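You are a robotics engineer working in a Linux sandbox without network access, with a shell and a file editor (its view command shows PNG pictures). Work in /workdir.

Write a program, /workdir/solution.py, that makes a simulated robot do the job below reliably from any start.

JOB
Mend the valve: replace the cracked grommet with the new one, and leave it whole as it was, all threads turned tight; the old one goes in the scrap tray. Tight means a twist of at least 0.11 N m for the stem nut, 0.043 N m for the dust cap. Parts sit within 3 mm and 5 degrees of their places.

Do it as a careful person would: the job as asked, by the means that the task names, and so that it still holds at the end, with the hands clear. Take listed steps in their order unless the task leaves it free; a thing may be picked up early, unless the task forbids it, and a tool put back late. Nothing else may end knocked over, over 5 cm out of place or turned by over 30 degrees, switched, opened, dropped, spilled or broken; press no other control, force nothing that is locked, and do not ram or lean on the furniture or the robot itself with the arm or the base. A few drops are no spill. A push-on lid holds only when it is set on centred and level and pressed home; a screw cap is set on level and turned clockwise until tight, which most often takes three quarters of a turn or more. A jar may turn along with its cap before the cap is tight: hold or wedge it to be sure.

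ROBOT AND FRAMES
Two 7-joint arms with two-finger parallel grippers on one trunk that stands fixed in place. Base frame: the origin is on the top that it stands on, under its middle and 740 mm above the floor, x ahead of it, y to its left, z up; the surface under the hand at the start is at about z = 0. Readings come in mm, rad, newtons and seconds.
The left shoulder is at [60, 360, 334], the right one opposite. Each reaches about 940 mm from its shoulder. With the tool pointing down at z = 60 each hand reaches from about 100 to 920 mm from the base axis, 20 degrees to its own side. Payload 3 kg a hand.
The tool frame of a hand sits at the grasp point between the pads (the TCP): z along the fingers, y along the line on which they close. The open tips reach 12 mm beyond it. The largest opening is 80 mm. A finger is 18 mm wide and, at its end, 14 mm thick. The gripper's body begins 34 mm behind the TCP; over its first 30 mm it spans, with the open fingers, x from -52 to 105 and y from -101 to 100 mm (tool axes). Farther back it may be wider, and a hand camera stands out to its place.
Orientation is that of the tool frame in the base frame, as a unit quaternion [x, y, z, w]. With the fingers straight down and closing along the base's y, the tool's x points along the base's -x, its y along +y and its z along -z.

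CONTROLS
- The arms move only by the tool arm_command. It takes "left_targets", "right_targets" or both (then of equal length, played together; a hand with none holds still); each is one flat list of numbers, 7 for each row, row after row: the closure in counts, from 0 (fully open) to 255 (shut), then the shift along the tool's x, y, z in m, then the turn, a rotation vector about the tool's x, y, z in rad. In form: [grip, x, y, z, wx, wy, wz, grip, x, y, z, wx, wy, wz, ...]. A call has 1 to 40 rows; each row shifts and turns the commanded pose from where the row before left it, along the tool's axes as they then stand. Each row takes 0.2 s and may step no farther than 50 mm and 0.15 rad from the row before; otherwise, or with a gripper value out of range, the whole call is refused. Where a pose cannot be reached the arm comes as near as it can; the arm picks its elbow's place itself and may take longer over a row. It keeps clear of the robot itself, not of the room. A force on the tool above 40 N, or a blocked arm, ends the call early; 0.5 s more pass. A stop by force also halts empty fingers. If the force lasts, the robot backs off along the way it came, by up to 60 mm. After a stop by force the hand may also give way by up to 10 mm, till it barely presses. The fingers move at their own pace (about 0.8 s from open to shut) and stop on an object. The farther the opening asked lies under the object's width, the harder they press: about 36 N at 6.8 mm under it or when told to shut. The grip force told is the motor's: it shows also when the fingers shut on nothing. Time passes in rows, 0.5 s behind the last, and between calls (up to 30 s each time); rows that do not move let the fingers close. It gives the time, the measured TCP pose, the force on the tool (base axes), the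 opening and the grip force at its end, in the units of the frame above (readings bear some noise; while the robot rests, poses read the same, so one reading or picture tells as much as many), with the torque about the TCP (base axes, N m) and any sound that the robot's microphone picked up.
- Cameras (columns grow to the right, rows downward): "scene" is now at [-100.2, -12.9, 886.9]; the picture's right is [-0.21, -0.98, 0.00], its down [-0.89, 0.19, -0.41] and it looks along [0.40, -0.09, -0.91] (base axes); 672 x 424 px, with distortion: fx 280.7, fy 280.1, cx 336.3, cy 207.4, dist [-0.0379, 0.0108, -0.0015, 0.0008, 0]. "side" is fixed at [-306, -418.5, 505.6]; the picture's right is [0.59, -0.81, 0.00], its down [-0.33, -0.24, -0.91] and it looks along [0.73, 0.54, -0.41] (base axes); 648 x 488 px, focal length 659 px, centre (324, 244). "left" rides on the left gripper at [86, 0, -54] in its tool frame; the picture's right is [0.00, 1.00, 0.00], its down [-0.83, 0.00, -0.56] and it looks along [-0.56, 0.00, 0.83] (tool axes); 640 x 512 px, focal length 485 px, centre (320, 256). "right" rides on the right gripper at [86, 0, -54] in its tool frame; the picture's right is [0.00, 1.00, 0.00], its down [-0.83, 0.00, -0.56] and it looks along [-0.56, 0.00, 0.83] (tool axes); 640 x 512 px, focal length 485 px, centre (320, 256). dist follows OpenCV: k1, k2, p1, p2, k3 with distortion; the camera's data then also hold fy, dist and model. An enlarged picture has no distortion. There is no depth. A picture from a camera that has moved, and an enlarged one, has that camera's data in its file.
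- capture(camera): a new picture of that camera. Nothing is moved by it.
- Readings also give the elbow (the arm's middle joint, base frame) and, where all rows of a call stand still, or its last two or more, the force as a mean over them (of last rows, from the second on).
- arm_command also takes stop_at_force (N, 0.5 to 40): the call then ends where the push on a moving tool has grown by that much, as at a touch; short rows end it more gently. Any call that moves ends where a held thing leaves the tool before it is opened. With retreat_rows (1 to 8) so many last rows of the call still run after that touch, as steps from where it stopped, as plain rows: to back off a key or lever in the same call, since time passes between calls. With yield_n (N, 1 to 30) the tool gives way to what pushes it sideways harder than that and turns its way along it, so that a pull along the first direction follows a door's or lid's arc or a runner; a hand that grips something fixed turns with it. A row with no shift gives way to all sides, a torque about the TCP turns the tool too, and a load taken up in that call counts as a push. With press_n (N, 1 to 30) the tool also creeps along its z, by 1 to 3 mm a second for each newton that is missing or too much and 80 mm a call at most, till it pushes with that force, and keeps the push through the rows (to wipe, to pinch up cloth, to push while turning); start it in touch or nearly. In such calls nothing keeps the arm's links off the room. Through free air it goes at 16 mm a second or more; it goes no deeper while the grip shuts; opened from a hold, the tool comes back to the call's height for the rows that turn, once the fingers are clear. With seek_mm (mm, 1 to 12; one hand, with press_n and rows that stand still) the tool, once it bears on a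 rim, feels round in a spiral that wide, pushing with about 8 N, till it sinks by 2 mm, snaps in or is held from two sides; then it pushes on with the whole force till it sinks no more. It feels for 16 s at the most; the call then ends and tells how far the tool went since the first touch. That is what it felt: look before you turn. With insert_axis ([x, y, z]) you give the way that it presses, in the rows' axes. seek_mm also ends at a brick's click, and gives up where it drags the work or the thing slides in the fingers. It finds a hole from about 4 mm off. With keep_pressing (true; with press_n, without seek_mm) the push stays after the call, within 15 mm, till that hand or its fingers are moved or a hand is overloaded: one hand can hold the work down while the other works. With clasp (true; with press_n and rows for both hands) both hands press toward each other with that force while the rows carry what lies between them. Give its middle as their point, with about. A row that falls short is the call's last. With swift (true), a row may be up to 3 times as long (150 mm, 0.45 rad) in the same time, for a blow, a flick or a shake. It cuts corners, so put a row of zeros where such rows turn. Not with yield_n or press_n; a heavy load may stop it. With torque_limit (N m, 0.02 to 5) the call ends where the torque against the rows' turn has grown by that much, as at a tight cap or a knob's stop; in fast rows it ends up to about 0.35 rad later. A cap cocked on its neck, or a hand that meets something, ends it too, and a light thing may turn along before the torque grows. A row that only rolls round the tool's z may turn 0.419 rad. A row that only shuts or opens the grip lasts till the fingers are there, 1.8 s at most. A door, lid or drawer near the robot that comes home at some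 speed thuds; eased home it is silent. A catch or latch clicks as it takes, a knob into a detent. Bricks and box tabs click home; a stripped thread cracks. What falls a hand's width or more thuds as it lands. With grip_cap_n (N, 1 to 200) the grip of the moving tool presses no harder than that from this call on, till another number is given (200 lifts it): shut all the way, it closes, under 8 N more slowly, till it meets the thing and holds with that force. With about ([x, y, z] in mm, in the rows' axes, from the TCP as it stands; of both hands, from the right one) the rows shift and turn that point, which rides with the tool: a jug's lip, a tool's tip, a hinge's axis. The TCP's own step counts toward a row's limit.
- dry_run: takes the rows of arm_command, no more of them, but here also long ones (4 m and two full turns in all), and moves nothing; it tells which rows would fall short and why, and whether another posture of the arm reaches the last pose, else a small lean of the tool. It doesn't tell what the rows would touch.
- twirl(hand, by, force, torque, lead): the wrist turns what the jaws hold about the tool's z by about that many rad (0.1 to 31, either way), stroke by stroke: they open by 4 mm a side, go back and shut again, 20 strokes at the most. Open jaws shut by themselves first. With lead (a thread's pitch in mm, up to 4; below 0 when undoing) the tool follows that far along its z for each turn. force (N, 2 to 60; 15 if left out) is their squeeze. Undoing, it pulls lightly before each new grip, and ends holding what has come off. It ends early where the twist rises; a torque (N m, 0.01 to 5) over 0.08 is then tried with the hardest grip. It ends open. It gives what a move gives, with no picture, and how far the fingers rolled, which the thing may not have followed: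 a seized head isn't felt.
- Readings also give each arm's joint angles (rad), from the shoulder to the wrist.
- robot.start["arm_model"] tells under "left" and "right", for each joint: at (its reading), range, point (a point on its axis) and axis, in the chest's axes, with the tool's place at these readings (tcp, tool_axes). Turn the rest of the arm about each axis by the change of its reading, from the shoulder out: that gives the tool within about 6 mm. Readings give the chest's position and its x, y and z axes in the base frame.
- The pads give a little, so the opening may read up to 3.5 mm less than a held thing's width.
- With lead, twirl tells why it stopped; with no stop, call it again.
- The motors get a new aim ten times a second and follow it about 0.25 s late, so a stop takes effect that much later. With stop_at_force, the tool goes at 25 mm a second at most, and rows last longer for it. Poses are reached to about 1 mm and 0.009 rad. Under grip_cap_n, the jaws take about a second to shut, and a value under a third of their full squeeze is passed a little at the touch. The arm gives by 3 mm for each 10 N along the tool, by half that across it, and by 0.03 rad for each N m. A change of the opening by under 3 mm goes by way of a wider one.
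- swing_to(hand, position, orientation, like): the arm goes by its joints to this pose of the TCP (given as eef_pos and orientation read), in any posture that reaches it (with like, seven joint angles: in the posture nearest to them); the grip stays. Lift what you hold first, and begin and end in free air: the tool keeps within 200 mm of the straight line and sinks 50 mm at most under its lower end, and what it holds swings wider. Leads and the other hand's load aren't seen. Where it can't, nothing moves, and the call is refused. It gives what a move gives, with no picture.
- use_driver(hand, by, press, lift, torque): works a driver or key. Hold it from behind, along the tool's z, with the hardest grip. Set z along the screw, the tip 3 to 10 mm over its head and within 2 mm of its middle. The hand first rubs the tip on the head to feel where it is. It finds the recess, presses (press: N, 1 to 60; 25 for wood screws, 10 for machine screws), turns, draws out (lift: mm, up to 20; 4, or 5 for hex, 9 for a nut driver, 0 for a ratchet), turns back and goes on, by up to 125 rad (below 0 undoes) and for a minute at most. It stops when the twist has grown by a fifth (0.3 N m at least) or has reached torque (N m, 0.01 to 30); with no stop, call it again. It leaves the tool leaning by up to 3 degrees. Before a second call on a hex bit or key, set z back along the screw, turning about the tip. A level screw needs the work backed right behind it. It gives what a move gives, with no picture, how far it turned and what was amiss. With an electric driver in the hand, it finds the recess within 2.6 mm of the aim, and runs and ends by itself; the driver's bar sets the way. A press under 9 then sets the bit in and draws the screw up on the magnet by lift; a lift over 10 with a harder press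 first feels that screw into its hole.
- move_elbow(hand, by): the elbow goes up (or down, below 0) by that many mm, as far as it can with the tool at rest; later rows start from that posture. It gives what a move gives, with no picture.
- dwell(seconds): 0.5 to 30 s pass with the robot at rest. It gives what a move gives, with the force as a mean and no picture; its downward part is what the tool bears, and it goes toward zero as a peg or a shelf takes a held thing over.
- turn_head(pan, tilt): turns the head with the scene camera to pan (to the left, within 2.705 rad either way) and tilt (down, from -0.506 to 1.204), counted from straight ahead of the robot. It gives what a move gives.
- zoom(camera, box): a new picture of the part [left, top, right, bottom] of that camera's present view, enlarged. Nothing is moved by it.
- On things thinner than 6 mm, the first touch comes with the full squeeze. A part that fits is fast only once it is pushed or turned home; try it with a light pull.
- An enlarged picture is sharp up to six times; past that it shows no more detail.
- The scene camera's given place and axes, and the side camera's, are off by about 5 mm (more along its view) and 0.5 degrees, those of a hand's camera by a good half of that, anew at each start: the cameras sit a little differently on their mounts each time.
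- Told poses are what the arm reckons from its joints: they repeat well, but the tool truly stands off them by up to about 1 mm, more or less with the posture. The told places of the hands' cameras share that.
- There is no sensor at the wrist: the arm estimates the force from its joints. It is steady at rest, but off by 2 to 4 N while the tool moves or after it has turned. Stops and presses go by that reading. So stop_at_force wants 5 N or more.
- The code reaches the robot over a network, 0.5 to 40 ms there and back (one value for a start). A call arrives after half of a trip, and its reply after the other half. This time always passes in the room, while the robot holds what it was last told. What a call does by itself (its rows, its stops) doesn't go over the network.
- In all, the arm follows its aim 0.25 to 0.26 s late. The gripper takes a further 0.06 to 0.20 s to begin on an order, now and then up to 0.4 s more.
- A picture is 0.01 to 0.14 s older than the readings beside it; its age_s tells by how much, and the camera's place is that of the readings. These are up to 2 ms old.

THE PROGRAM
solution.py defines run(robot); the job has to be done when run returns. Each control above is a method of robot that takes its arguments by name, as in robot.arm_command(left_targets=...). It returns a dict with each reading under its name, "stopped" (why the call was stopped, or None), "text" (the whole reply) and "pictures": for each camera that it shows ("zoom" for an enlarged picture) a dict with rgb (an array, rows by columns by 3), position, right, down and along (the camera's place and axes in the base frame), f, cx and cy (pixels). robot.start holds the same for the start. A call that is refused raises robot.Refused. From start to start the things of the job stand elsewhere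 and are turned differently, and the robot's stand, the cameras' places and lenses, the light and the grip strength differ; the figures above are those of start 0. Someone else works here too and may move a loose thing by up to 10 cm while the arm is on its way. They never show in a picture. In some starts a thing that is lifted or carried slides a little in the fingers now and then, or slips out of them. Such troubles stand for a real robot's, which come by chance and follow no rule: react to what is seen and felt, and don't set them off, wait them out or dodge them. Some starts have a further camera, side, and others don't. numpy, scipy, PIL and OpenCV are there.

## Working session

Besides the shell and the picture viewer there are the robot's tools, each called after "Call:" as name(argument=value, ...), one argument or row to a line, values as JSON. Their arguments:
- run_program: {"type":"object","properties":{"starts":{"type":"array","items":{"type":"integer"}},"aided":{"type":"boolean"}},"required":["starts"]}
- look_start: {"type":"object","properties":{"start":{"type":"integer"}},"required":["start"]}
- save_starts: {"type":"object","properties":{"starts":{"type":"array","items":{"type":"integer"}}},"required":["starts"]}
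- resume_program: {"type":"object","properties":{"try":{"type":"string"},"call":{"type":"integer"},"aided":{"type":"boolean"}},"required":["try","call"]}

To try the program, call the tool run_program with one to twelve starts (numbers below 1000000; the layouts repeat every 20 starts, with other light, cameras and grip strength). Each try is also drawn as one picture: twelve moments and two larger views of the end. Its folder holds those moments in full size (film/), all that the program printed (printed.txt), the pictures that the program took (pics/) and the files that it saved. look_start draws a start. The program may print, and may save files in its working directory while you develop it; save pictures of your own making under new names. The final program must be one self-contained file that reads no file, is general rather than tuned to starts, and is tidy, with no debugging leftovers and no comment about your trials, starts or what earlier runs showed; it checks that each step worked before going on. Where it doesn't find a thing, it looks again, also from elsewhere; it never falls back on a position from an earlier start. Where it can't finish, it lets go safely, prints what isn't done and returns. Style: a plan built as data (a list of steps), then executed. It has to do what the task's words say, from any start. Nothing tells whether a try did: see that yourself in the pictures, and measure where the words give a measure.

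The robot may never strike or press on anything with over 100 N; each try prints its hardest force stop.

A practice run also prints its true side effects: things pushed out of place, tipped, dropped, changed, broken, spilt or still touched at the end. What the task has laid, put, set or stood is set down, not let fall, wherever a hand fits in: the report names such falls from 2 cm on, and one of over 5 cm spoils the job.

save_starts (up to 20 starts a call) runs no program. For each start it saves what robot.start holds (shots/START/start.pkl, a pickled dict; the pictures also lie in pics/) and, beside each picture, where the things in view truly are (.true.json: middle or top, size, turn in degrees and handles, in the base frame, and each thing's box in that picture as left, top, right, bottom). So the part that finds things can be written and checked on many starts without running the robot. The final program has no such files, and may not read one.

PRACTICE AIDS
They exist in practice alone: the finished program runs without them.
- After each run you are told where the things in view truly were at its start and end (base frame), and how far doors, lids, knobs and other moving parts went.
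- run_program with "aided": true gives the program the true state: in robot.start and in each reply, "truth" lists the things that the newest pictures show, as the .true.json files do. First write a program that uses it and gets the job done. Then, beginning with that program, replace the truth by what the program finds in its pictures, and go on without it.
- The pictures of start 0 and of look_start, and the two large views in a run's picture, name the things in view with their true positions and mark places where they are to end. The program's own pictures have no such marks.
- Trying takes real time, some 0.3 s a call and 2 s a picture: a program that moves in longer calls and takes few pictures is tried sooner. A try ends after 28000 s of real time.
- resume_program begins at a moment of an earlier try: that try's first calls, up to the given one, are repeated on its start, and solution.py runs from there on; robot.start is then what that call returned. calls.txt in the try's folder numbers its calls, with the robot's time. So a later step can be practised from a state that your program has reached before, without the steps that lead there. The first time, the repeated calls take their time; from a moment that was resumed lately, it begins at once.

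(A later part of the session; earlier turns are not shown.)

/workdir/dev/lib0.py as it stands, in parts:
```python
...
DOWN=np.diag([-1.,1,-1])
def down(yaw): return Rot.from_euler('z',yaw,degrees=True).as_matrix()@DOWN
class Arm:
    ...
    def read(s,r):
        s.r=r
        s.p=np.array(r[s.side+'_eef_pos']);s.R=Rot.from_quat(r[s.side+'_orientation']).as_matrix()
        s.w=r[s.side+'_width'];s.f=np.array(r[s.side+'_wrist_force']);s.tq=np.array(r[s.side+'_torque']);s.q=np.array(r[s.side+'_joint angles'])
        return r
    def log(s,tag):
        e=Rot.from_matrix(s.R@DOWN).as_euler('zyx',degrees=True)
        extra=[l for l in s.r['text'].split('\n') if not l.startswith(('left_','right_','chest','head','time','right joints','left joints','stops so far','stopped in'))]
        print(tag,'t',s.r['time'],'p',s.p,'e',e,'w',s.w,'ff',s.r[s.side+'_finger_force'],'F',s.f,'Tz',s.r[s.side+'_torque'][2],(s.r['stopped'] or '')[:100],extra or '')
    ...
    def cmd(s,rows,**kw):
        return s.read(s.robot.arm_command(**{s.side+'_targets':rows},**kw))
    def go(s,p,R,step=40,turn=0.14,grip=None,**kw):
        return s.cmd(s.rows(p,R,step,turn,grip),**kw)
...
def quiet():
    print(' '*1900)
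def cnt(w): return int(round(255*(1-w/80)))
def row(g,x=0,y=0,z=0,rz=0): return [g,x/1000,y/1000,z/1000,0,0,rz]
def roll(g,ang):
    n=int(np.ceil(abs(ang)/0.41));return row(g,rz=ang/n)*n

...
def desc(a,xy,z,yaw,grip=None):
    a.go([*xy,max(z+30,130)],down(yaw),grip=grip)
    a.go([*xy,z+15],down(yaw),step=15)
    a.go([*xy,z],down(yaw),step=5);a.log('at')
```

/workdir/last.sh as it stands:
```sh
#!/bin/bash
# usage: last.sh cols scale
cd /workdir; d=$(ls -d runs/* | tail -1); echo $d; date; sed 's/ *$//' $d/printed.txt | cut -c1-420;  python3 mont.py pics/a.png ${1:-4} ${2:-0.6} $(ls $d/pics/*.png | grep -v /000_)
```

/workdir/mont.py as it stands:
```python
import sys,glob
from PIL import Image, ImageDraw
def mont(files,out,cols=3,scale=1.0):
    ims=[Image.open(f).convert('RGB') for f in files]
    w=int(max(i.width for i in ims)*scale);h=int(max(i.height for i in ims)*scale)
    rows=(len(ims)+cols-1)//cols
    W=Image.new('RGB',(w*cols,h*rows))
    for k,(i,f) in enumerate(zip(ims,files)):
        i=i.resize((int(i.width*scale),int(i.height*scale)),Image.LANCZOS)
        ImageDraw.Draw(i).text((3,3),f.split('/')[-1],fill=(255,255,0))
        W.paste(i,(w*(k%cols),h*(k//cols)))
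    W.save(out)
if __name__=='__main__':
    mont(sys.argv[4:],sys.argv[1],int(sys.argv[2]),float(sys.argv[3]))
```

```bash
/workdir/last.sh 4 0.6 2>&1 | grep -v '^left_' | head -50
```

```text
runs/010_start0
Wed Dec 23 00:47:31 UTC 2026
dwell.5 (np.float64(0.08875), np.float64(0.011659223816361019))
dwell2 (np.float64(0.096), np.float64(0.01624807680927192))
time: 414.4
right_eef_pos: [249.5, 99.1, 99.5]
right_orientation: [0.692, 0.722, 0.004, 0.012]
right_wrist_force: [-1.0, 0.5, -2.2]
right_mean force: [-1.06, 0.48, -2.24]
right_torque: [-0.02, -0.1, 0.12]
right_width: 23.7
right_finger_force: 0.0
right_joint angles: [-1.658, -0.29, 2.861, 2.407, 0.12, 0.459, -3.648]
right_elbow: [97.0, -196.2, 614.0]
chest position: [-0.2, 0.1, 334.0]
chest axes: [[1.0, 0.0, 0.0], [0.0, 1.0, 0.0], [0.0, 0.0, 1.0]]
head pan, tilt: [-0.213, 1.148]
stops so far: 3, the hardest at 40 N
shut t 415.5 p [249.4  99.   99.4] e [-87.58  -1.31  -0.62] w 14.0 ff 35.6 F [-1.2  0.5 -1.7] Tz 0.05
0 deg torque 0.062 0.004 14.0 36.1 [(-118.0, 82.0)] -3.648
3 deg torque 0.003 0.019 14.0 35.8 [(-121.0, 82.0)] -3.604
6 deg torque 0.028 0.011 7.3 36.1 [(-128.0, 82.0)] -3.574
9 deg torque 0.155 0.011 7.2 35.8 [(-128.0, 82.0)] -3.541
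12 deg torque 0.215 0.021 7.2 36.0 [(-128.0, 82.0)] -3.491
15 deg torque 0.080 0.019 7.2 35.9 [(-128.0, 82.0)] -3.473
18 deg torque 0.243 0.041 7.2 35.7 [(-128.0, 82.0)] -3.419
21 deg torque 0.168 0.080 7.2 36.4 [(-128.0, 82.0)] -3.382
24 deg torque 0.270 0.014 7.2 35.7 [(-128.0, 82.0)] -3.325
27 deg torque 0.185 0.023 7.2 36.1 [(-128.0, 82.0)] -3.286
30 deg torque 0.288 0.019 7.3 36.4 [(-128.0, 82.0)] -3.236
33 deg torque 0.175 0.018 7.3 36.6 [(-128.0, 82.0)] -3.217
36 deg torque 0.130 0.031 7.3 36.4 [(-128.0, 82.0)] -3.166
39 deg torque 0.210 0.024 7.3 35.5 [(-128.0, 82.0)] -3.122
42 deg torque 0.125 0.025 7.2 35.5 [(-128.0, 82.0)] -3.075
45 deg torque 0.173 0.048 7.2 35.8 [(-128.0, 82.0)] -3.026
48 deg torque 0.138 0.050 7.2 35.8 [(-128.0, 82.0)] -2.986
51 deg torque 0.247 0.019 7.2 36.1 [(-128.0, 82.0)] -2.939
54 deg torque 0.192 0.058 7.2 36.4 [(-128.0, 82.0)] -2.894
57 deg torque 0.230 0.035 7.2 36.1 [(-128.0, 82.0)] -2.847
60 deg torque 0.095 0.105 7.3 36.0 [(-128.0, 82.0)] -2.805
63 deg torque 0.217 0.015 7.3 35.9 [(-128.0, 82.0)] -2.756

ls: cannot access 'runs/010_start0/pics/*.png': No such file or directory
Traceback (most recent call last):
  File "/workdir/mont.py", line 14, in <module>
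    mont(sys.argv[4:],sys.argv[1],int(sys.argv[2]),float(sys.argv[3]))
    ~~~~^^^^^^^^^^^^^^^^^^^^^^^^^^^^^^^^^^^^^^^^^^^^^^^^^^^^^^^^^^^^^^
  File "/workdir/mont.py", line 5, in mont
    w=int(max(i.width for i in ims)*scale);h=int(max(i.height for i in ims)*scale)
          ~~~^^^^^^^^^^^^^^^^^^^^^^
```

```bash
cd /workdir; paste runs/009_start0/calls.txt runs/010_start0/calls.txt | awk '{d=$6-$2; if (d-p>0.15||p-d>0.15) print; p=d}' | head -20; python3 mont.py pics/a.png 1 0.7 runs/010_start0/film.png
```

```text
186 289.0 s arm_command	186 287.4 s arm_command
187 290.3 s arm_command	187 291.1 s arm_command
191 296.5 s arm_command	191 297.0 s arm_command
192 299.9 s arm_command	192 299.0 s arm_command
193 302.5 s arm_command	193 301.8 s arm_command
195 308.7 s arm_command	195 307.2 s arm_command
196 312.0 s arm_command	196 310.7 s arm_command
197 314.6 s arm_command	197 313.7 s arm_command
198 317.7 s arm_command	198 317.3 s arm_command
200 323.8 s arm_command	200 323.8 s arm_command
201 326.7 s arm_command	201 327.2 s arm_command
202 329.8 s arm_command	202 331.1 s arm_command
203 332.3 s arm_command	203 334.5 s arm_command
204 335.6 s arm_command	204 338.0 s arm_command
205 338.6 s arm_command	205 341.6 s arm_command
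206 341.9 s arm_command	206 344.7 s arm_command
207 344.4 s arm_command	207 347.5 s arm_command
211 352.2 s arm_command	211 354.9 s arm_command
225 372.5 s arm_command	225 375.0 s arm_command
239 393.0 s arm_command	239 394.7 s dwell
```

View /workdir/pics/a.png

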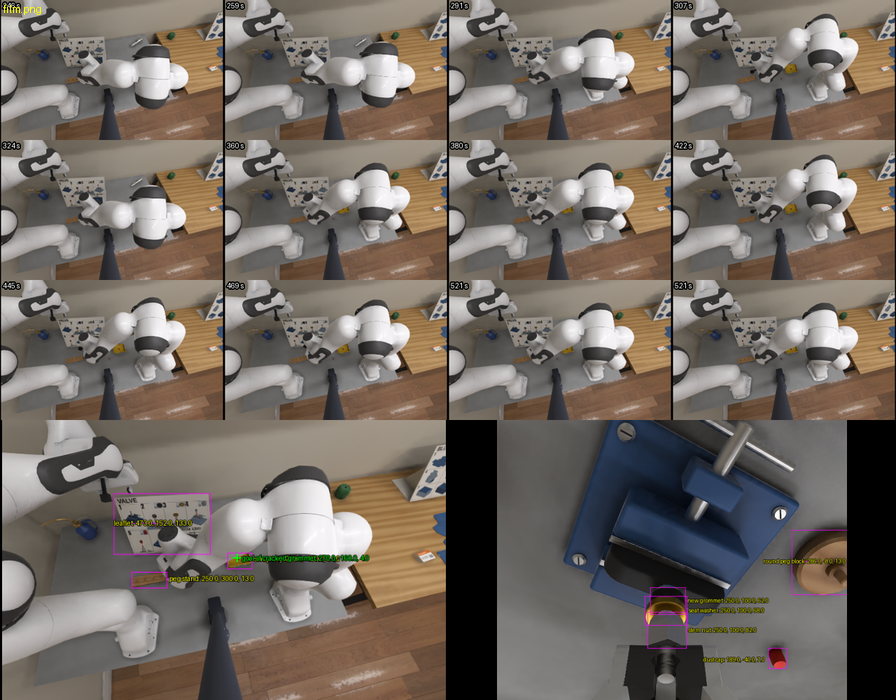

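```bash
cd /workdir; 
cat > dev/e8.py <<'EOF'
def tq(robot,a,n=3,s=0.5):
    v=[a.read(robot.dwell(seconds=s))['right_torque'][2] for k in range(n)]
    return np.mean(v),np.std(v)
def pyaw(r,n): return [(t['yaw'],t['centre'][2]) for t in r['truth'] if t['name']==n]
def curve(robot,a,name,back,step,n):
    a.cmd(row(255),grip_cap_n=200);a.log('shut')
    a.cmd(row(255,rz=-math.radians(back)/8)*8);a.log('loose')
    for k in range(n):
        r=a.cmd(row(255,rz=math.radians(step)));t0=r['right_torque'][2]
        if 'sound' in r['text'] or 'crack' in r['text']: a.log('snd')
        m=tq(robot,a)
        print((k+1)*step-back,'deg torque %.2f  %.3f %.3f'%(t0,*m),a.w,a.r['right_finger_force'],pyaw(a.r,name),'%.1f'%Rot.from_matrix(a.R@DOWN).as_euler('zyx',degrees=True)[0])
def run(robot):
    a=Arm(robot,'right')
    a.go([280,-50,380],down(45))
    desc(a,[250.2,99.8],101,90,cnt(25))
    curve(robot,a,'dust cap',60,6,22)
    a.cmd(row(cnt(25)))
    desc(a,[250.2,99.8],84,60,cnt(25))
    curve(robot,a,'stem nut',60,6,22)
    quiet()
EOF
cat dev/lib0.py dev/e8.py > solution.py
```

```text
(no output)
```

Call:
run_program(
  starts=[0],
  aided=true,
)

```text
start 0: the program ran to its end; ended at 184 s after 188 calls; force stops 0; side effects: vr nut is still touched; picture: runs/011_start0/film.png
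truly, at the start (base frame, mm): new grommet middle [287.0, -8.0, 20.0], turned -80.0 degrees; seat washer middle [250.0, 100.0, 68.0], turned -90.0 degrees; stem nut middle [250.0, 100.0, 78.0], turned -90.0 degrees; dust cap middle [250.0, 100.0, 97.0], turned -90.0 degrees; cracked grommet middle [250.0, 100.0, 62.0], turned -90.0 degrees; scrap top [270.0, -160.0, 4.0], turned -90.0 degrees; leaflet middle [472.0, 152.0, 133.0], turned -99.0 degrees; peg stand middle [250.0, 300.0, 13.0], turned -90.0 degrees
truly, at the end (base frame, mm): new grommet middle [287.0, -8.0, 20.0], turned -80.0 degrees; seat washer middle [250.0, 100.0, 68.0], turned -95.0 degrees; stem nut middle [250.0, 100.0, 78.0], turned -120.0 degrees; dust cap middle [250.0, 100.0, 97.0], turned -90.0 degrees; cracked grommet middle [250.0, 100.0, 62.0], turned -93.0 degrees; scrap top [270.0, -160.0, 4.0], turned -90.0 degrees; round peg block middle [287.0, -8.0, 13.0], turned -80.0 degrees; peg stand middle [250.0, 300.0, 13.0], turned -90.0 degrees; leaflet middle [472.0, 152.0, 133.0], turned -99.0 degrees; scrap tray middle [270.0, -160.0, 14.0], turned -90.0 degrees
 [(-107.0, 78.0)] 42.2
24 deg torque 0.41  0.227 0.024 14.6 35.8 [(-112.0, 78.0)] 36.1
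30 deg torque 0.46  0.310 0.029 14.6 35.9 [(-117.0, 78.0)] 30.4
36 deg torque 0.30  0.267 0.045 15.1 36.1 [(-119.0, 78.0)] 24.3
42 deg torque 0.33  0.150 0.033 15.7 36.0 [(-120.0, 78.0)] 18.2
48 deg torque 0.25  0.203 0.012 16.1 36.0 [(-120.0, 78.0)] 12.2
54 deg torque 0.15  0.037 0.019 16.4 35.8 [(-120.0, 78.0)] 6.2
60 deg torque 0.23  0.147 0.040 16.5 36.0 [(-120.0, 78.0)] 0.1
66 deg torque 0.16  0.097 0.045 16.4 36.0 [(-120.0, 78.0)] -6.0
72 deg torque 0.03  -0.023 0.042 16.1 35.7 [(-120.0, 78.0)] -12.1
```

```bash
/workdir/last.sh 4 0.6 2>/dev/null
```

```text
runs/011_start0
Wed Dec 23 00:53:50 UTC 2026
at t 6.5 p [250.   99.8 100.9] e [89.84  0.16  0.  ] w 25.6 ff 0.2 F [ 2.1 -1.9  3.5] Tz 0.12
shut t 7.4 p [250.2  99.8 101. ] e [90.32 -0.16  0.  ] w 12.0 ff 36.0 F [ 1.7 -3.3  4.5] Tz 0.09
loose t 9.6 p [250.3  99.9 101.1] e [150.2   -0.11  -0.03] w 12.0 ff 35.6 F [ 2.4 -2.8  5.4] Tz 0.21
-54 deg torque 0.22  0.217 0.005 12.0 36.0 [(-36.0, 97.0)] 144.4
-48 deg torque 0.26  0.233 0.005 12.0 36.0 [(-42.0, 97.0)] 138.2
-42 deg torque 0.04  0.043 0.005 12.0 36.2 [(-48.0, 97.0)] 132.5
-36 deg torque 0.18  0.197 0.009 12.0 36.3 [(-54.0, 97.0)] 126.5
-30 deg torque 0.14  0.143 0.017 12.0 36.3 [(-60.0, 97.0)] 120.1
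-24 deg torque 0.12  0.137 0.009 12.0 36.3 [(-66.0, 97.0)] 114.3
-18 deg torque 0.21  0.177 0.021 12.0 35.8 [(-72.0, 97.0)] 108.2
-12 deg torque 0.23  0.227 0.005 12.0 36.0 [(-78.0, 97.0)] 102.3
-6 deg torque 0.22  0.183 0.005 12.0 36.0 [(-84.0, 97.0)] 96.3
0 deg torque 0.18  0.173 0.017 12.0 35.8 [(-90.0, 97.0)] 90.3
6 deg torque 0.18  0.187 0.005 11.8 35.9 [(-90.0, 97.0)] 84.2
12 deg torque 0.17  0.163 0.009 11.6 36.0 [(-90.0, 97.0)] 78.4
18 deg torque 0.03  0.070 0.000 11.2 36.0 [(-87.0, 97.0)] 72.2
24 deg torque 0.22  0.233 0.005 11.2 35.6 [(-91.0, 97.0)] 66.5
30 deg torque 0.30  0.187 0.012 11.3 35.7 [(-91.0, 97.0)] 60.7
36 deg torque 0.27  0.277 0.012 11.6 35.9 [(-91.0, 97.0)] 54.4
42 deg torque 0.20  0.110 0.008 11.8 36.0 [(-90.0, 97.0)] 48.4
48 deg torque 0.17  0.123 0.005 11.8 35.9 [(-90.0, 97.0)] 42.2
54 deg torque 0.21  0.193 0.005 11.7 35.8 [(-90.0, 97.0)] 36.1
60 deg torque -0.01  -0.003 0.019 11.4 35.8 [(-90.0, 97.0)] 30.3
66 deg torque 0.17  0.080 0.008 11.2 35.9 [(-90.0, 97.0)] 24.0
72 deg torque 0.15  0.170 0.029 11.2 35.6 [(-91.0, 97.0)] 18.6
at t 97.5 p [250.   99.6  83.9] e [59.9  -0.1   0.06] w 25.2 ff 0.0 F [0.9 0.2 4.1] Tz 0.11
shut t 98.6 p [250.   99.7  84. ] e [59.9   0.36 -0.07] w 14.6 ff 35.6 F [ 0.3 -1.4  3.7] Tz 0.09
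loose t 100.8 p [250.1  99.6  84.2] e [120.     0.02  -0.26] w 14.6 ff 36.2 F [ 1.  -1.5  4.6] Tz 0.21
-54 deg torque 0.16  0.193 0.009 14.6 35.9 [(-36.0, 78.0)] 114.2
-48 deg torque 0.12  0.157 0.017 14.6 36.3 [(-42.0, 78.0)] 107.8
-42 deg torque 0.12  0.203 0.017 14.6 35.9 [(-48.0, 78.0)] 102.1
-36 deg torque 0.14  0.173 0.005 14.6 36.3 [(-54.0, 78.0)] 96.2
-30 deg torque 0.00  0.053 0.009 14.6 36.5 [(-60.0, 78.0)] 90.0
-24 deg torque 0.25  0.213 0.017 14.6 35.9 [(-66.0, 78.0)] 84.2
-18 deg torque 0.13  0.173 0.017 14.6 35.9 [(-72.0, 78.0)] 78.2
-12 deg torque 0.13  0.097 0.009 14.6 35.4 [(-78.0, 78.0)] 72.2
-6 deg torque 0.15  0.107 0.009 14.6 36.0 [(-84.0, 78.0)] 66.0
0 deg torque 0.15  0.163 0.005 14.6 35.7 [(-90.0, 78.0)] 59.8
6 deg torque 0.24  0.187 0.012 14.6 35.5 [(-95.0, 78.0)] 54.3
12 deg torque 0.24  0.200 0.024 14.6 35.8 [(-101.0, 78.0)] 48.2
18 deg torque 0.39  0.217 0.033 14.6 35.9 [(-107.0, 78.0)] 42.2
24 deg torque 0.41  0.227 0.024 14.6 35.8 [(-112.0, 78.0)] 36.1
30 deg torque 0.46  0.310 0.029 14.6 35.9 [(-117.0, 78.0)] 30.4
36 deg torque 0.30  0.267 0.045 15.1 36.1 [(-119.0, 78.0)] 24.3
42 deg torque 0.33  0.150 0.033 15.7 36.0 [(-120.0, 78.0)] 18.2
48 deg torque 0.25  0.203 0.012 16.1 36.0 [(-120.0, 78.0)] 12.2
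54 deg torque 0.15  0.037 0.019 16.4 35.8 [(-120.0, 78.0)] 6.2
60 deg torque 0.23  0.147 0.040 16.5 36.0 [(-120.0, 78.0)] 0.1
66 deg torque 0.16  0.097 0.045 16.4 36.0 [(-120.0, 78.0)] -6.0
72 deg torque 0.03  -0.023 0.042 16.1 35.7 [(-120.0, 78.0)] -12.1
```

```bash
cd /workdir; 
cat > dev/e9.py <<'EOF'
def pyaw(r,n): return [(t['yaw'],t['centre'][2]) for t in r['truth'] if t['name']==n]
def yaw(a): return Rot.from_matrix(a.R@DOWN).as_euler('zyx',degrees=True)[0]
def probe(a,F,lim,step,name,n=10):
    g=255 if F else cnt(24)
    if F: a.cmd(row(g),grip_cap_n=F)
    y=yaw(a)
    r=a.cmd(row(g,rz=step)*n,torque_limit=lim)
    extra=[l for l in r['text'].split('\n') if not l.startswith(('left','right','chest','head','time','stop'))]
    print('F',F,'lim',lim,'step',step,'turned %.0f'%((y-yaw(a)+20)%360-20),r['right_torque'][2],pyaw(r,name),(r['stopped'] or '')[:130],extra)
    a.cmd(row(cnt(24))+roll(cnt(24),-math.radians((y-yaw(a)+20)%360-20)-1e-4))
    return r['stopped']
def run(robot):
    a=Arm(robot,'right')
    a.go([280,-50,380],down(45))
    desc(a,[250.2,99.8],101,150,cnt(25))
    for step in (0.05,0.2):
      for F in (0,10,20,200):
        for lim in (0.1,0.15,0.2,0.3,0.4,0.5,0.7):
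            if not probe(a,F,lim,step,'dust cap',n=10): break
    a.cmd(row(255)+roll(255,-1.0)+row(cnt(22))+roll(cnt(22),1.0),grip_cap_n=20);a.log('loosened');print(pyaw(a.r,'dust cap'))
    a.read(robot.twirl(hand='right',by=6.0,force=15,lead=0.8,torque=0.06));a.log('twirl');print(pyaw(a.r,'dust cap'),a.q)
    quiet()
EOF
cat dev/lib0.py dev/e9.py > solution.py
```

```text
(no output)
```

Call:
run_program(
  starts=[0],
  aided=true,
)

```text
start 0: the program ran to its end; ended at 87 s after 45 calls; force stops 0; side effects: none; picture: runs/012_start0/film.png
truly, at the start (base frame, mm): new grommet middle [287.0, -8.0, 20.0], turned -80.0 degrees; seat washer middle [250.0, 100.0, 68.0], turned -90.0 degrees; stem nut middle [250.0, 100.0, 78.0], turned -90.0 degrees; dust cap middle [250.0, 100.0, 97.0], turned -90.0 degrees; cracked grommet middle [250.0, 100.0, 62.0], turned -90.0 degrees; scrap top [270.0, -160.0, 4.0], turned -90.0 degrees; leaflet middle [472.0, 152.0, 133.0], turned -99.0 degrees; peg stand middle [250.0, 300.0, 13.0], turned -90.0 degrees
truly, at the end (base frame, mm): new grommet middle [287.0, -8.0, 20.0], turned -80.0 degrees; seat washer middle [250.0, 100.0, 68.0], turned -90.0 degrees; stem nut middle [250.0, 100.0, 78.0], turned -90.0 degrees; dust cap middle [250.0, 100.0, 97.0], turned -86.0 degrees; cracked grommet middle [250.0, 100.0, 62.0], turned -90.0 degrees; scrap top [270.0, -160.0, 4.0], turned -90.0 degrees; round peg block middle [287.0, -8.0, 13.0], turned -80.0 degrees; leaflet middle [472.0, 152.0, 133.0], turned -99.0 degrees; peg stand middle [250.0, 300.0, 13.0], turned -90.0 degrees; scrap tray middle [270.0, -160.0, 14.0], turned -90.0 degrees
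 2 (right hand): the torque grew by the amount asked; the commanded pose is now the measured one []
F 200 lim 0.15 step 0.2 turned 115 0.0 [(-90.0, 97.0)]  []
loosened t 75.3 p [250.6  99.9  99.8] e [151.76  -0.25  -0.42] w 22.4 ff 0.1 F [-0.3  0.1  1.4] Tz 0.04  
[(-43.0, 97.0)]
twirl t 87.2 p [250.4  99.4  99.5] e [117.74  -0.18  -0.37] w 19.5 ff 0.1 F [-0.2  0.7  0. ] Tz -0.09 the twist at the wrist rose to the torque asked for ['fingers rolled: 0.384', 'strokes: 2', 'stopped: the twist at the wrist rose to the torque asked for']
[(-86.0, 97.0)] [ 0.76  0.3   0.39  2.4  -0.26  0.48 -0.69]
```

```bash
/workdir/last.sh 4 0.6 2>/dev/null
```

```text
runs/012_start0
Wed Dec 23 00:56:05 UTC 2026
at t 7.5 p [250.2 100.3 101.1] e [149.87  -0.22  -0.06] w 25.6 ff 0.1 F [ 1.7 -5.   6.1] Tz 0.2
F 0 lim 0.1 step 0.05 turned 28 0.01 [(-90.0, 97.0)]  []
F 10 lim 0.1 step 0.05 turned 29 -0.06 [(-90.0, 97.0)]  []
F 20 lim 0.1 step 0.05 turned 7 0.04 [(-90.0, 97.0)] stopped in row 4 (right hand): the torque grew by the amount asked; the commanded pose is now the measured one []
F 20 lim 0.15 step 0.05 turned 28 -0.18 [(-90.0, 97.0)]  []
F 200 lim 0.1 step 0.05 turned 2 0.14 [(-90.0, 97.0)] stopped in row 2 (right hand): the torque grew by the amount asked; the commanded pose is now the measured one []
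F 200 lim 0.15 step 0.05 turned 29 -0.1 [(-90.0, 97.0)]  []
F 0 lim 0.1 step 0.2 turned 46 0.13 [(-90.0, 97.0)] stopped in row 5 (right hand): the torque grew by the amount asked; the commanded pose is now the measured one []
F 0 lim 0.15 step 0.2 turned 115 0.01 [(-90.0, 97.0)]  []
F 10 lim 0.1 step 0.2 turned 4 0.11 [(-90.0, 97.0)] stopped in row 2 (right hand): the torque grew by the amount asked; the commanded pose is now the measured one []
F 10 lim 0.15 step 0.2 turned 115 -0.1 [(-90.0, 97.0)]  []
F 20 lim 0.1 step 0.2 turned 7 0.12 [(-90.0, 97.0)] stopped in row 2 (right hand): the torque grew by the amount asked; the commanded pose is now the measured one []
F 20 lim 0.15 step 0.2 turned 115 -0.03 [(-90.0, 97.0)]  []
F 200 lim 0.1 step 0.2 turned 2 0.14 [(-91.0, 97.0)] stopped in row 2 (right hand): the torque grew by the amount asked; the commanded pose is now the measured one []
F 200 lim 0.15 step 0.2 turned 115 0.0 [(-90.0, 97.0)]  []
loosened t 75.3 p [250.6  99.9  99.8] e [151.76  -0.25  -0.42] w 22.4 ff 0.1 F [-0.3  0.1  1.4] Tz 0.04
[(-43.0, 97.0)]
twirl t 87.2 p [250.4  99.4  99.5] e [117.74  -0.18  -0.37] w 19.5 ff 0.1 F [-0.2  0.7  0. ] Tz -0.09 the twist at the wrist rose to the torque asked for ['fingers rolled: 0.384', 'strokes: 2', 'stopped: the twist at the wrist rose to the torque asked for']
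[(-86.0, 97.0)] [ 0.76  0.3   0.39  2.4  -0.26  0.48 -0.69]
```

```bash
cd /workdir; 
cat > dev/e10.py <<'EOF'
def pyaw(r,n): return [(t['yaw'],t['centre'][2]) for t in r['truth'] if t['name']==n]
def yaw(a): return Rot.from_matrix(a.R@DOWN).as_euler('zyx',degrees=True)[0]
def series(a,g,n,step,name,tag):
    v=[];w=[];y=[]
    for k in range(n):
        r=a.cmd(row(g,rz=step));v.append(r['right_torque'][2]);w.append(a.w);y.append(int(pyaw(r,name)[0][0]))
    print(tag,'mean %.3f sem %.3f'%(np.mean(v),np.std(v)/n**.5),'\n  T',v,'\n  w',w,'\n  yaw',y)
def run(robot):
    a=Arm(robot,'right')
    a.go([280,-50,380],down(45))
    desc(a,[250.2,99.8],101,115,cnt(25))
    series(a,cnt(25),15,0.005,'dust cap','open')
    a.cmd(row(255),grip_cap_n=200);a.log('shut')
    series(a,255,60,0.015,'dust cap','grip')
    a.cmd(row(cnt(25)))
    series(a,cnt(25),15,0.005,'dust cap','open')
    a.cmd(row(255));a.log('shut')
    a.cmd(row(255,z=-2.5));a.log('pull')
    a.cmd(row(255)*10);a.log('wait')
    a.cmd(row(255,rz=0.1)*10);a.log('rolled');print(pyaw(a.r,'dust cap'))
    quiet()
EOF
cat dev/lib0.py dev/e10.py > solution.py
```

```text
(no output)
```

Call:
run_program(
  starts=[0],
  aided=true,
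)

```text
start 0: the program ran to its end; ended at 81 s after 100 calls; force stops 0; side effects: vr cap is still touched; picture: runs/013_start0/film.png
truly, at the start (base frame, mm): new grommet middle [287.0, -8.0, 20.0], turned -80.0 degrees; seat washer middle [250.0, 100.0, 68.0], turned -90.0 degrees; stem nut middle [250.0, 100.0, 78.0], turned -90.0 degrees; dust cap middle [250.0, 100.0, 97.0], turned -90.0 degrees; cracked grommet middle [250.0, 100.0, 62.0], turned -90.0 degrees; scrap top [270.0, -160.0, 4.0], turned -90.0 degrees; leaflet middle [472.0, 152.0, 133.0], turned -99.0 degrees; peg stand middle [250.0, 300.0, 13.0], turned -90.0 degrees
truly, at the end (base frame, mm): new grommet middle [287.0, -8.0, 20.0], turned -80.0 degrees; seat washer middle [250.0, 100.0, 68.0], turned -90.0 degrees; stem nut middle [250.0, 100.0, 78.0], turned -90.0 degrees; dust cap middle [250.0, 100.0, 97.0], turned -91.0 degrees; cracked grommet middle [250.0, 100.0, 62.0], turned -90.0 degrees; scrap top [270.0, -160.0, 4.0], turned -90.0 degrees; round peg block middle [287.0, -8.0, 13.0], turned -80.0 degrees; leaflet middle [472.0, 152.0, 133.0], turned -99.0 degrees; peg stand middle [250.0, 300.0, 13.0], turned -90.0 degrees; scrap tray middle [270.0, -160.0, 14.0], turned -90.0 degrees
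] 
  w [25.4, 25.4, 25.4, 25.4, 25.4, 25.4, 25.4, 25.4, 25.4, 25.4, 25.4, 25.4, 25.4, 25.4, 25.4] 
  yaw [-90, -90, -90, -90, -90, -90, -90, -90, -90, -90, -90, -90, -90, -90, -90]
shut t 75.3 p [250.8 100.9 101. ] e [54.92  0.1  -0.05] w 11.7 ff 35.7 F [-1.2 -0.2  3.5] Tz 0.17  
pull t 76.0 p [250.8 100.9 101. ] e [54.92  0.   -0.  ] w 11.7 ff 35.9 F [ 1.9  4.5 -2.7] Tz 0.24  
wait t 78.5 p [250.8 100.9 101. ] e [54.92  0.   -0.  ] w 11.6 ff 36.1 F [ 1.9  4.3 -2.4] Tz 0.23  
rolled t 81.0 p [250.8 100.  101.8] e [-2.64  0.01 -0.34] w 11.7 ff 36.0 F [-0.3 -1.4 -4. ] Tz 0.17  
[(-91.0, 97.0)]
```

```bash
/workdir/last.sh 4 0.6 2>/dev/null
```

```text
runs/013_start0
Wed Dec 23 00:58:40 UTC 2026
at t 6.9 p [250.9 100.5 100.9] e [114.75  -0.1   -0.06] w 25.6 ff 0.0 F [ 1.7 -4.6  5.6] Tz 0.07
open mean 0.151 sem 0.015
  T [0.04, 0.09, 0.07, 0.12, 0.13, 0.14, 0.1, 0.16, 0.16, 0.21, 0.18, 0.2, 0.21, 0.24, 0.21]
  w [25.6, 25.6, 25.6, 25.6, 25.6, 25.6, 25.6, 25.6, 25.6, 25.6, 25.6, 25.6, 25.6, 25.6, 25.6]
  yaw [-90, -90, -90, -90, -90, -90, -90, -90, -90, -90, -90, -90, -90, -90, -90]
shut t 18.6 p [249.9 100.1 100.3] e [110.94  -0.09  -0.06] w 11.2 ff 36.0 F [-0.7 -4.3  5.4] Tz 0.18
grip mean 0.205 sem 0.014
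  T [0.26, 0.32, 0.26, 0.36, 0.39, 0.39, 0.31, 0.36, 0.3, 0.3, 0.32, 0.32, 0.25, 0.29, 0.26, 0.36, 0.41, 0.33, 0.25, 0.22, 0.25, 0.24, 0.17, 0.07, 0.15, 0.24, 0.19, 0.14, 0.21, 0.15, 0.15, 0.1, 0.09, 0.07, 0.05, 0.06, 0.11, 0.14, 0.05, 0.09, 0.05, 0.1, 0.08, 0.03, 0.0, 0.03, 0.16, 0.14, 0.13, 0.14, 0.13, 0.2, 0.2, 0.25, 0.2, 0.16, 0.35, 0.28, 0.34, 0.35]
  w [11.2, 11.2, 11.2, 11.2, 11.2, 11.3, 11.3, 11.4, 11.4, 11.4, 11.4, 11.6, 11.6, 11.6, 11.7, 11.7, 11.7, 11.8, 11.8, 11.8, 11.8, 11.8, 11.8, 11.8, 11.8, 11.8, 11.8, 11.8, 11.8, 11.8, 11.8, 11.8, 11.7, 11.7, 11.7, 11.6, 11.6, 11.6, 11.4, 11.4, 11.4, 11.4, 11.3, 11.3, 11.2, 11.2, 11.2, 11.2, 11.2, 11.2, 11.2, 11.2, 11.2, 11.2, 11.2, 11.2, 11.2, 11.3, 11.2, 11.3]
  yaw [-91, -91, -91, -91, -91, -91, -91, -91, -91, -91, -91, -91, -91, -91, -91, -91, -91, -91, -91, -91, -91, -91, -91, -90, -90, -90, -90, -90, -90, -90, -90, -90, -90, -90, -90, -90, -90, -90, -90, -90, -89, -90, -90, -89, -89, -88, -89, -89, -89, -90, -90, -91, -91, -91, -91, -91, -92, -91, -91, -91]
open mean 0.142 sem 0.008
  T [0.2, 0.17, 0.16, 0.12, 0.13, 0.11, 0.1, 0.17, 0.13, 0.12, 0.19, 0.17, 0.11, 0.11, 0.14]
  w [25.4, 25.4, 25.4, 25.4, 25.4, 25.4, 25.4, 25.4, 25.4, 25.4, 25.4, 25.4, 25.4, 25.4, 25.4]
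  yaw [-90, -90, -90, -90, -90, -90, -90, -90, -90, -90, -90, -90, -90, -90, -90]
shut t 75.3 p [250.8 100.9 101. ] e [54.92  0.1  -0.05] w 11.7 ff 35.7 F [-1.2 -0.2  3.5] Tz 0.17
pull t 76.0 p [250.8 100.9 101. ] e [54.92  0.   -0.  ] w 11.7 ff 35.9 F [ 1.9  4.5 -2.7] Tz 0.24
wait t 78.5 p [250.8 100.9 101. ] e [54.92  0.   -0.  ] w 11.6 ff 36.1 F [ 1.9  4.3 -2.4] Tz 0.23
rolled t 81.0 p [250.8 100.  101.8] e [-2.64  0.01 -0.34] w 11.7 ff 36.0 F [-0.3 -1.4 -4. ] Tz 0.17
[(-91.0, 97.0)]
```

```bash
cd /workdir; 
cat > dev/e11.py <<'EOF'
import cv2
def T(r,n):
    for t in r['truth']:
        if t['name']==n: return np.array(t.get('centre',t.get('top'))),t
    return None,None
def sproj(c,P):
    Rm=np.array([c['right'],c['down'],c['along']]);d=Rm@(np.array(P,float)-c['position'])
    K=np.array([[c['f'],0,c['cx']],[0,c['fy'],c['cy']],[0,0,1.]])
    return cv2.projectPoints(d[None],np.zeros(3),np.zeros(3),K,np.array(c['dist'],float))[0].ravel()
def run(robot):
    s=robot.start
    V=T(s,'stem nut')[0];G=T(s,'new grommet')[0];S=T(s,'scrap')[0]
    def score(b): return min(np.hypot(*(V[:2]-b))-15,np.hypot(*(G[:2]-b)),np.hypot(*(S[:2]-b))+50)
    side='right' if score([60,-360])>=score([60,360]) else 'left'
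    sg=1 if side=='right' else -1
    o=Arm(robot,'left' if sg>0 else 'right');a=Arm(robot,side)
    print(side)
    o.go([o.p[0],o.p[1],400],o.R);o.go([480,sg*480,400],down(0))
    c=s['pictures']['scene']
    u,v=sproj(c,[260,50,0]);robot.zoom(camera='scene',box=[u-130,v-100,u+130,v+64])
    def lg(t): a.log(t);print('      q',a.q)
    a.go([a.p[0],a.p[1],max(a.p[2],340)],a.R)
    Y=down(90*sg)
    a.go([V[0],V[1],340],Y);lg('hi')
    a.go([V[0],V[1],190],Y);robot.capture(camera=side)
    a.go([V[0],V[1],130],Y);lg('valve');robot.capture(camera=side)
    robot.zoom(camera=side,box=[220,270,420,430])
    a.go([S[0]+20,S[1]+30*sg,130],Y);lg('tray');r=robot.capture(camera=side)
    a.go([G[0],G[1],130],Y,grip=cnt(30));lg('over');r=robot.capture(camera=side)
    G2=T(r,'new grommet')[0];print('G',G,G2);G=G2
    L,Lt=T(s,'leaflet');n=np.array([-math.sin(math.radians(Lt['yaw'])),math.cos(math.radians(Lt['yaw']))])
    best=None
    for yw in (90,60,120,30,150,0,180):
        Rr=down(yw*sg)
        pts=np.array([[x,y,0] for x in (-33,0,33) for y in range(-100,101,20)]+[[x,y,0] for x in (50,70,105) for y in (-20,20)])@Rr.T+G
        if ((pts[:,:2]-L[:2])@n).max()>-96+25 or np.hypot(*(pts[:,:2]-V[:2]).T).min()<35: continue
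        rows=a.rows([G[0],G[1],130],Rr)+a.rows([G[0],G[1],24],Rr,p0=np.array([G[0],G[1],130]),R0=Rr)
        d=robot.dry_run(**{side+'_targets':rows});print(yw,{k:v for k,v in d.items() if k not in('truth','pictures')})
        if 'short' not in d['text'] or 'no row' in d['text']: best=Rr;break
    if best is None: quiet();return
    a.go([G[0],G[1],130],best)
    a.go([G[0],G[1],55],best);r=robot.zoom(camera=side,box=[170,280,450,512]);G=T(r,'new grommet')[0]
    a.go([G[0],G[1],45],best,step=10);a.go([G[0],G[1],26],best,step=5);lg('at')
    a.cmd(row(255),grip_cap_n=200);a.grip=255;a.log('shut')
    for k in range(8):
        r=a.go([G[0],G[1],[130,50][k%2]],best,step=10)
        g,t=T(r,'new grommet')
        print('  ',r['time'],a.w,r[side+'_finger_force'],None if g is None else (g-a.p,t['tilt']),r['stopped'] or '',[l for l in r['text'].split('\n') if not l.startswith(('left','right','chest','head','time','stop'))])
    robot.zoom(camera=side,box=[170,280,450,512])
    quiet()
EOF
cat dev/lib0.py dev/e11.py > solution.py
```

```text
(no output)
```

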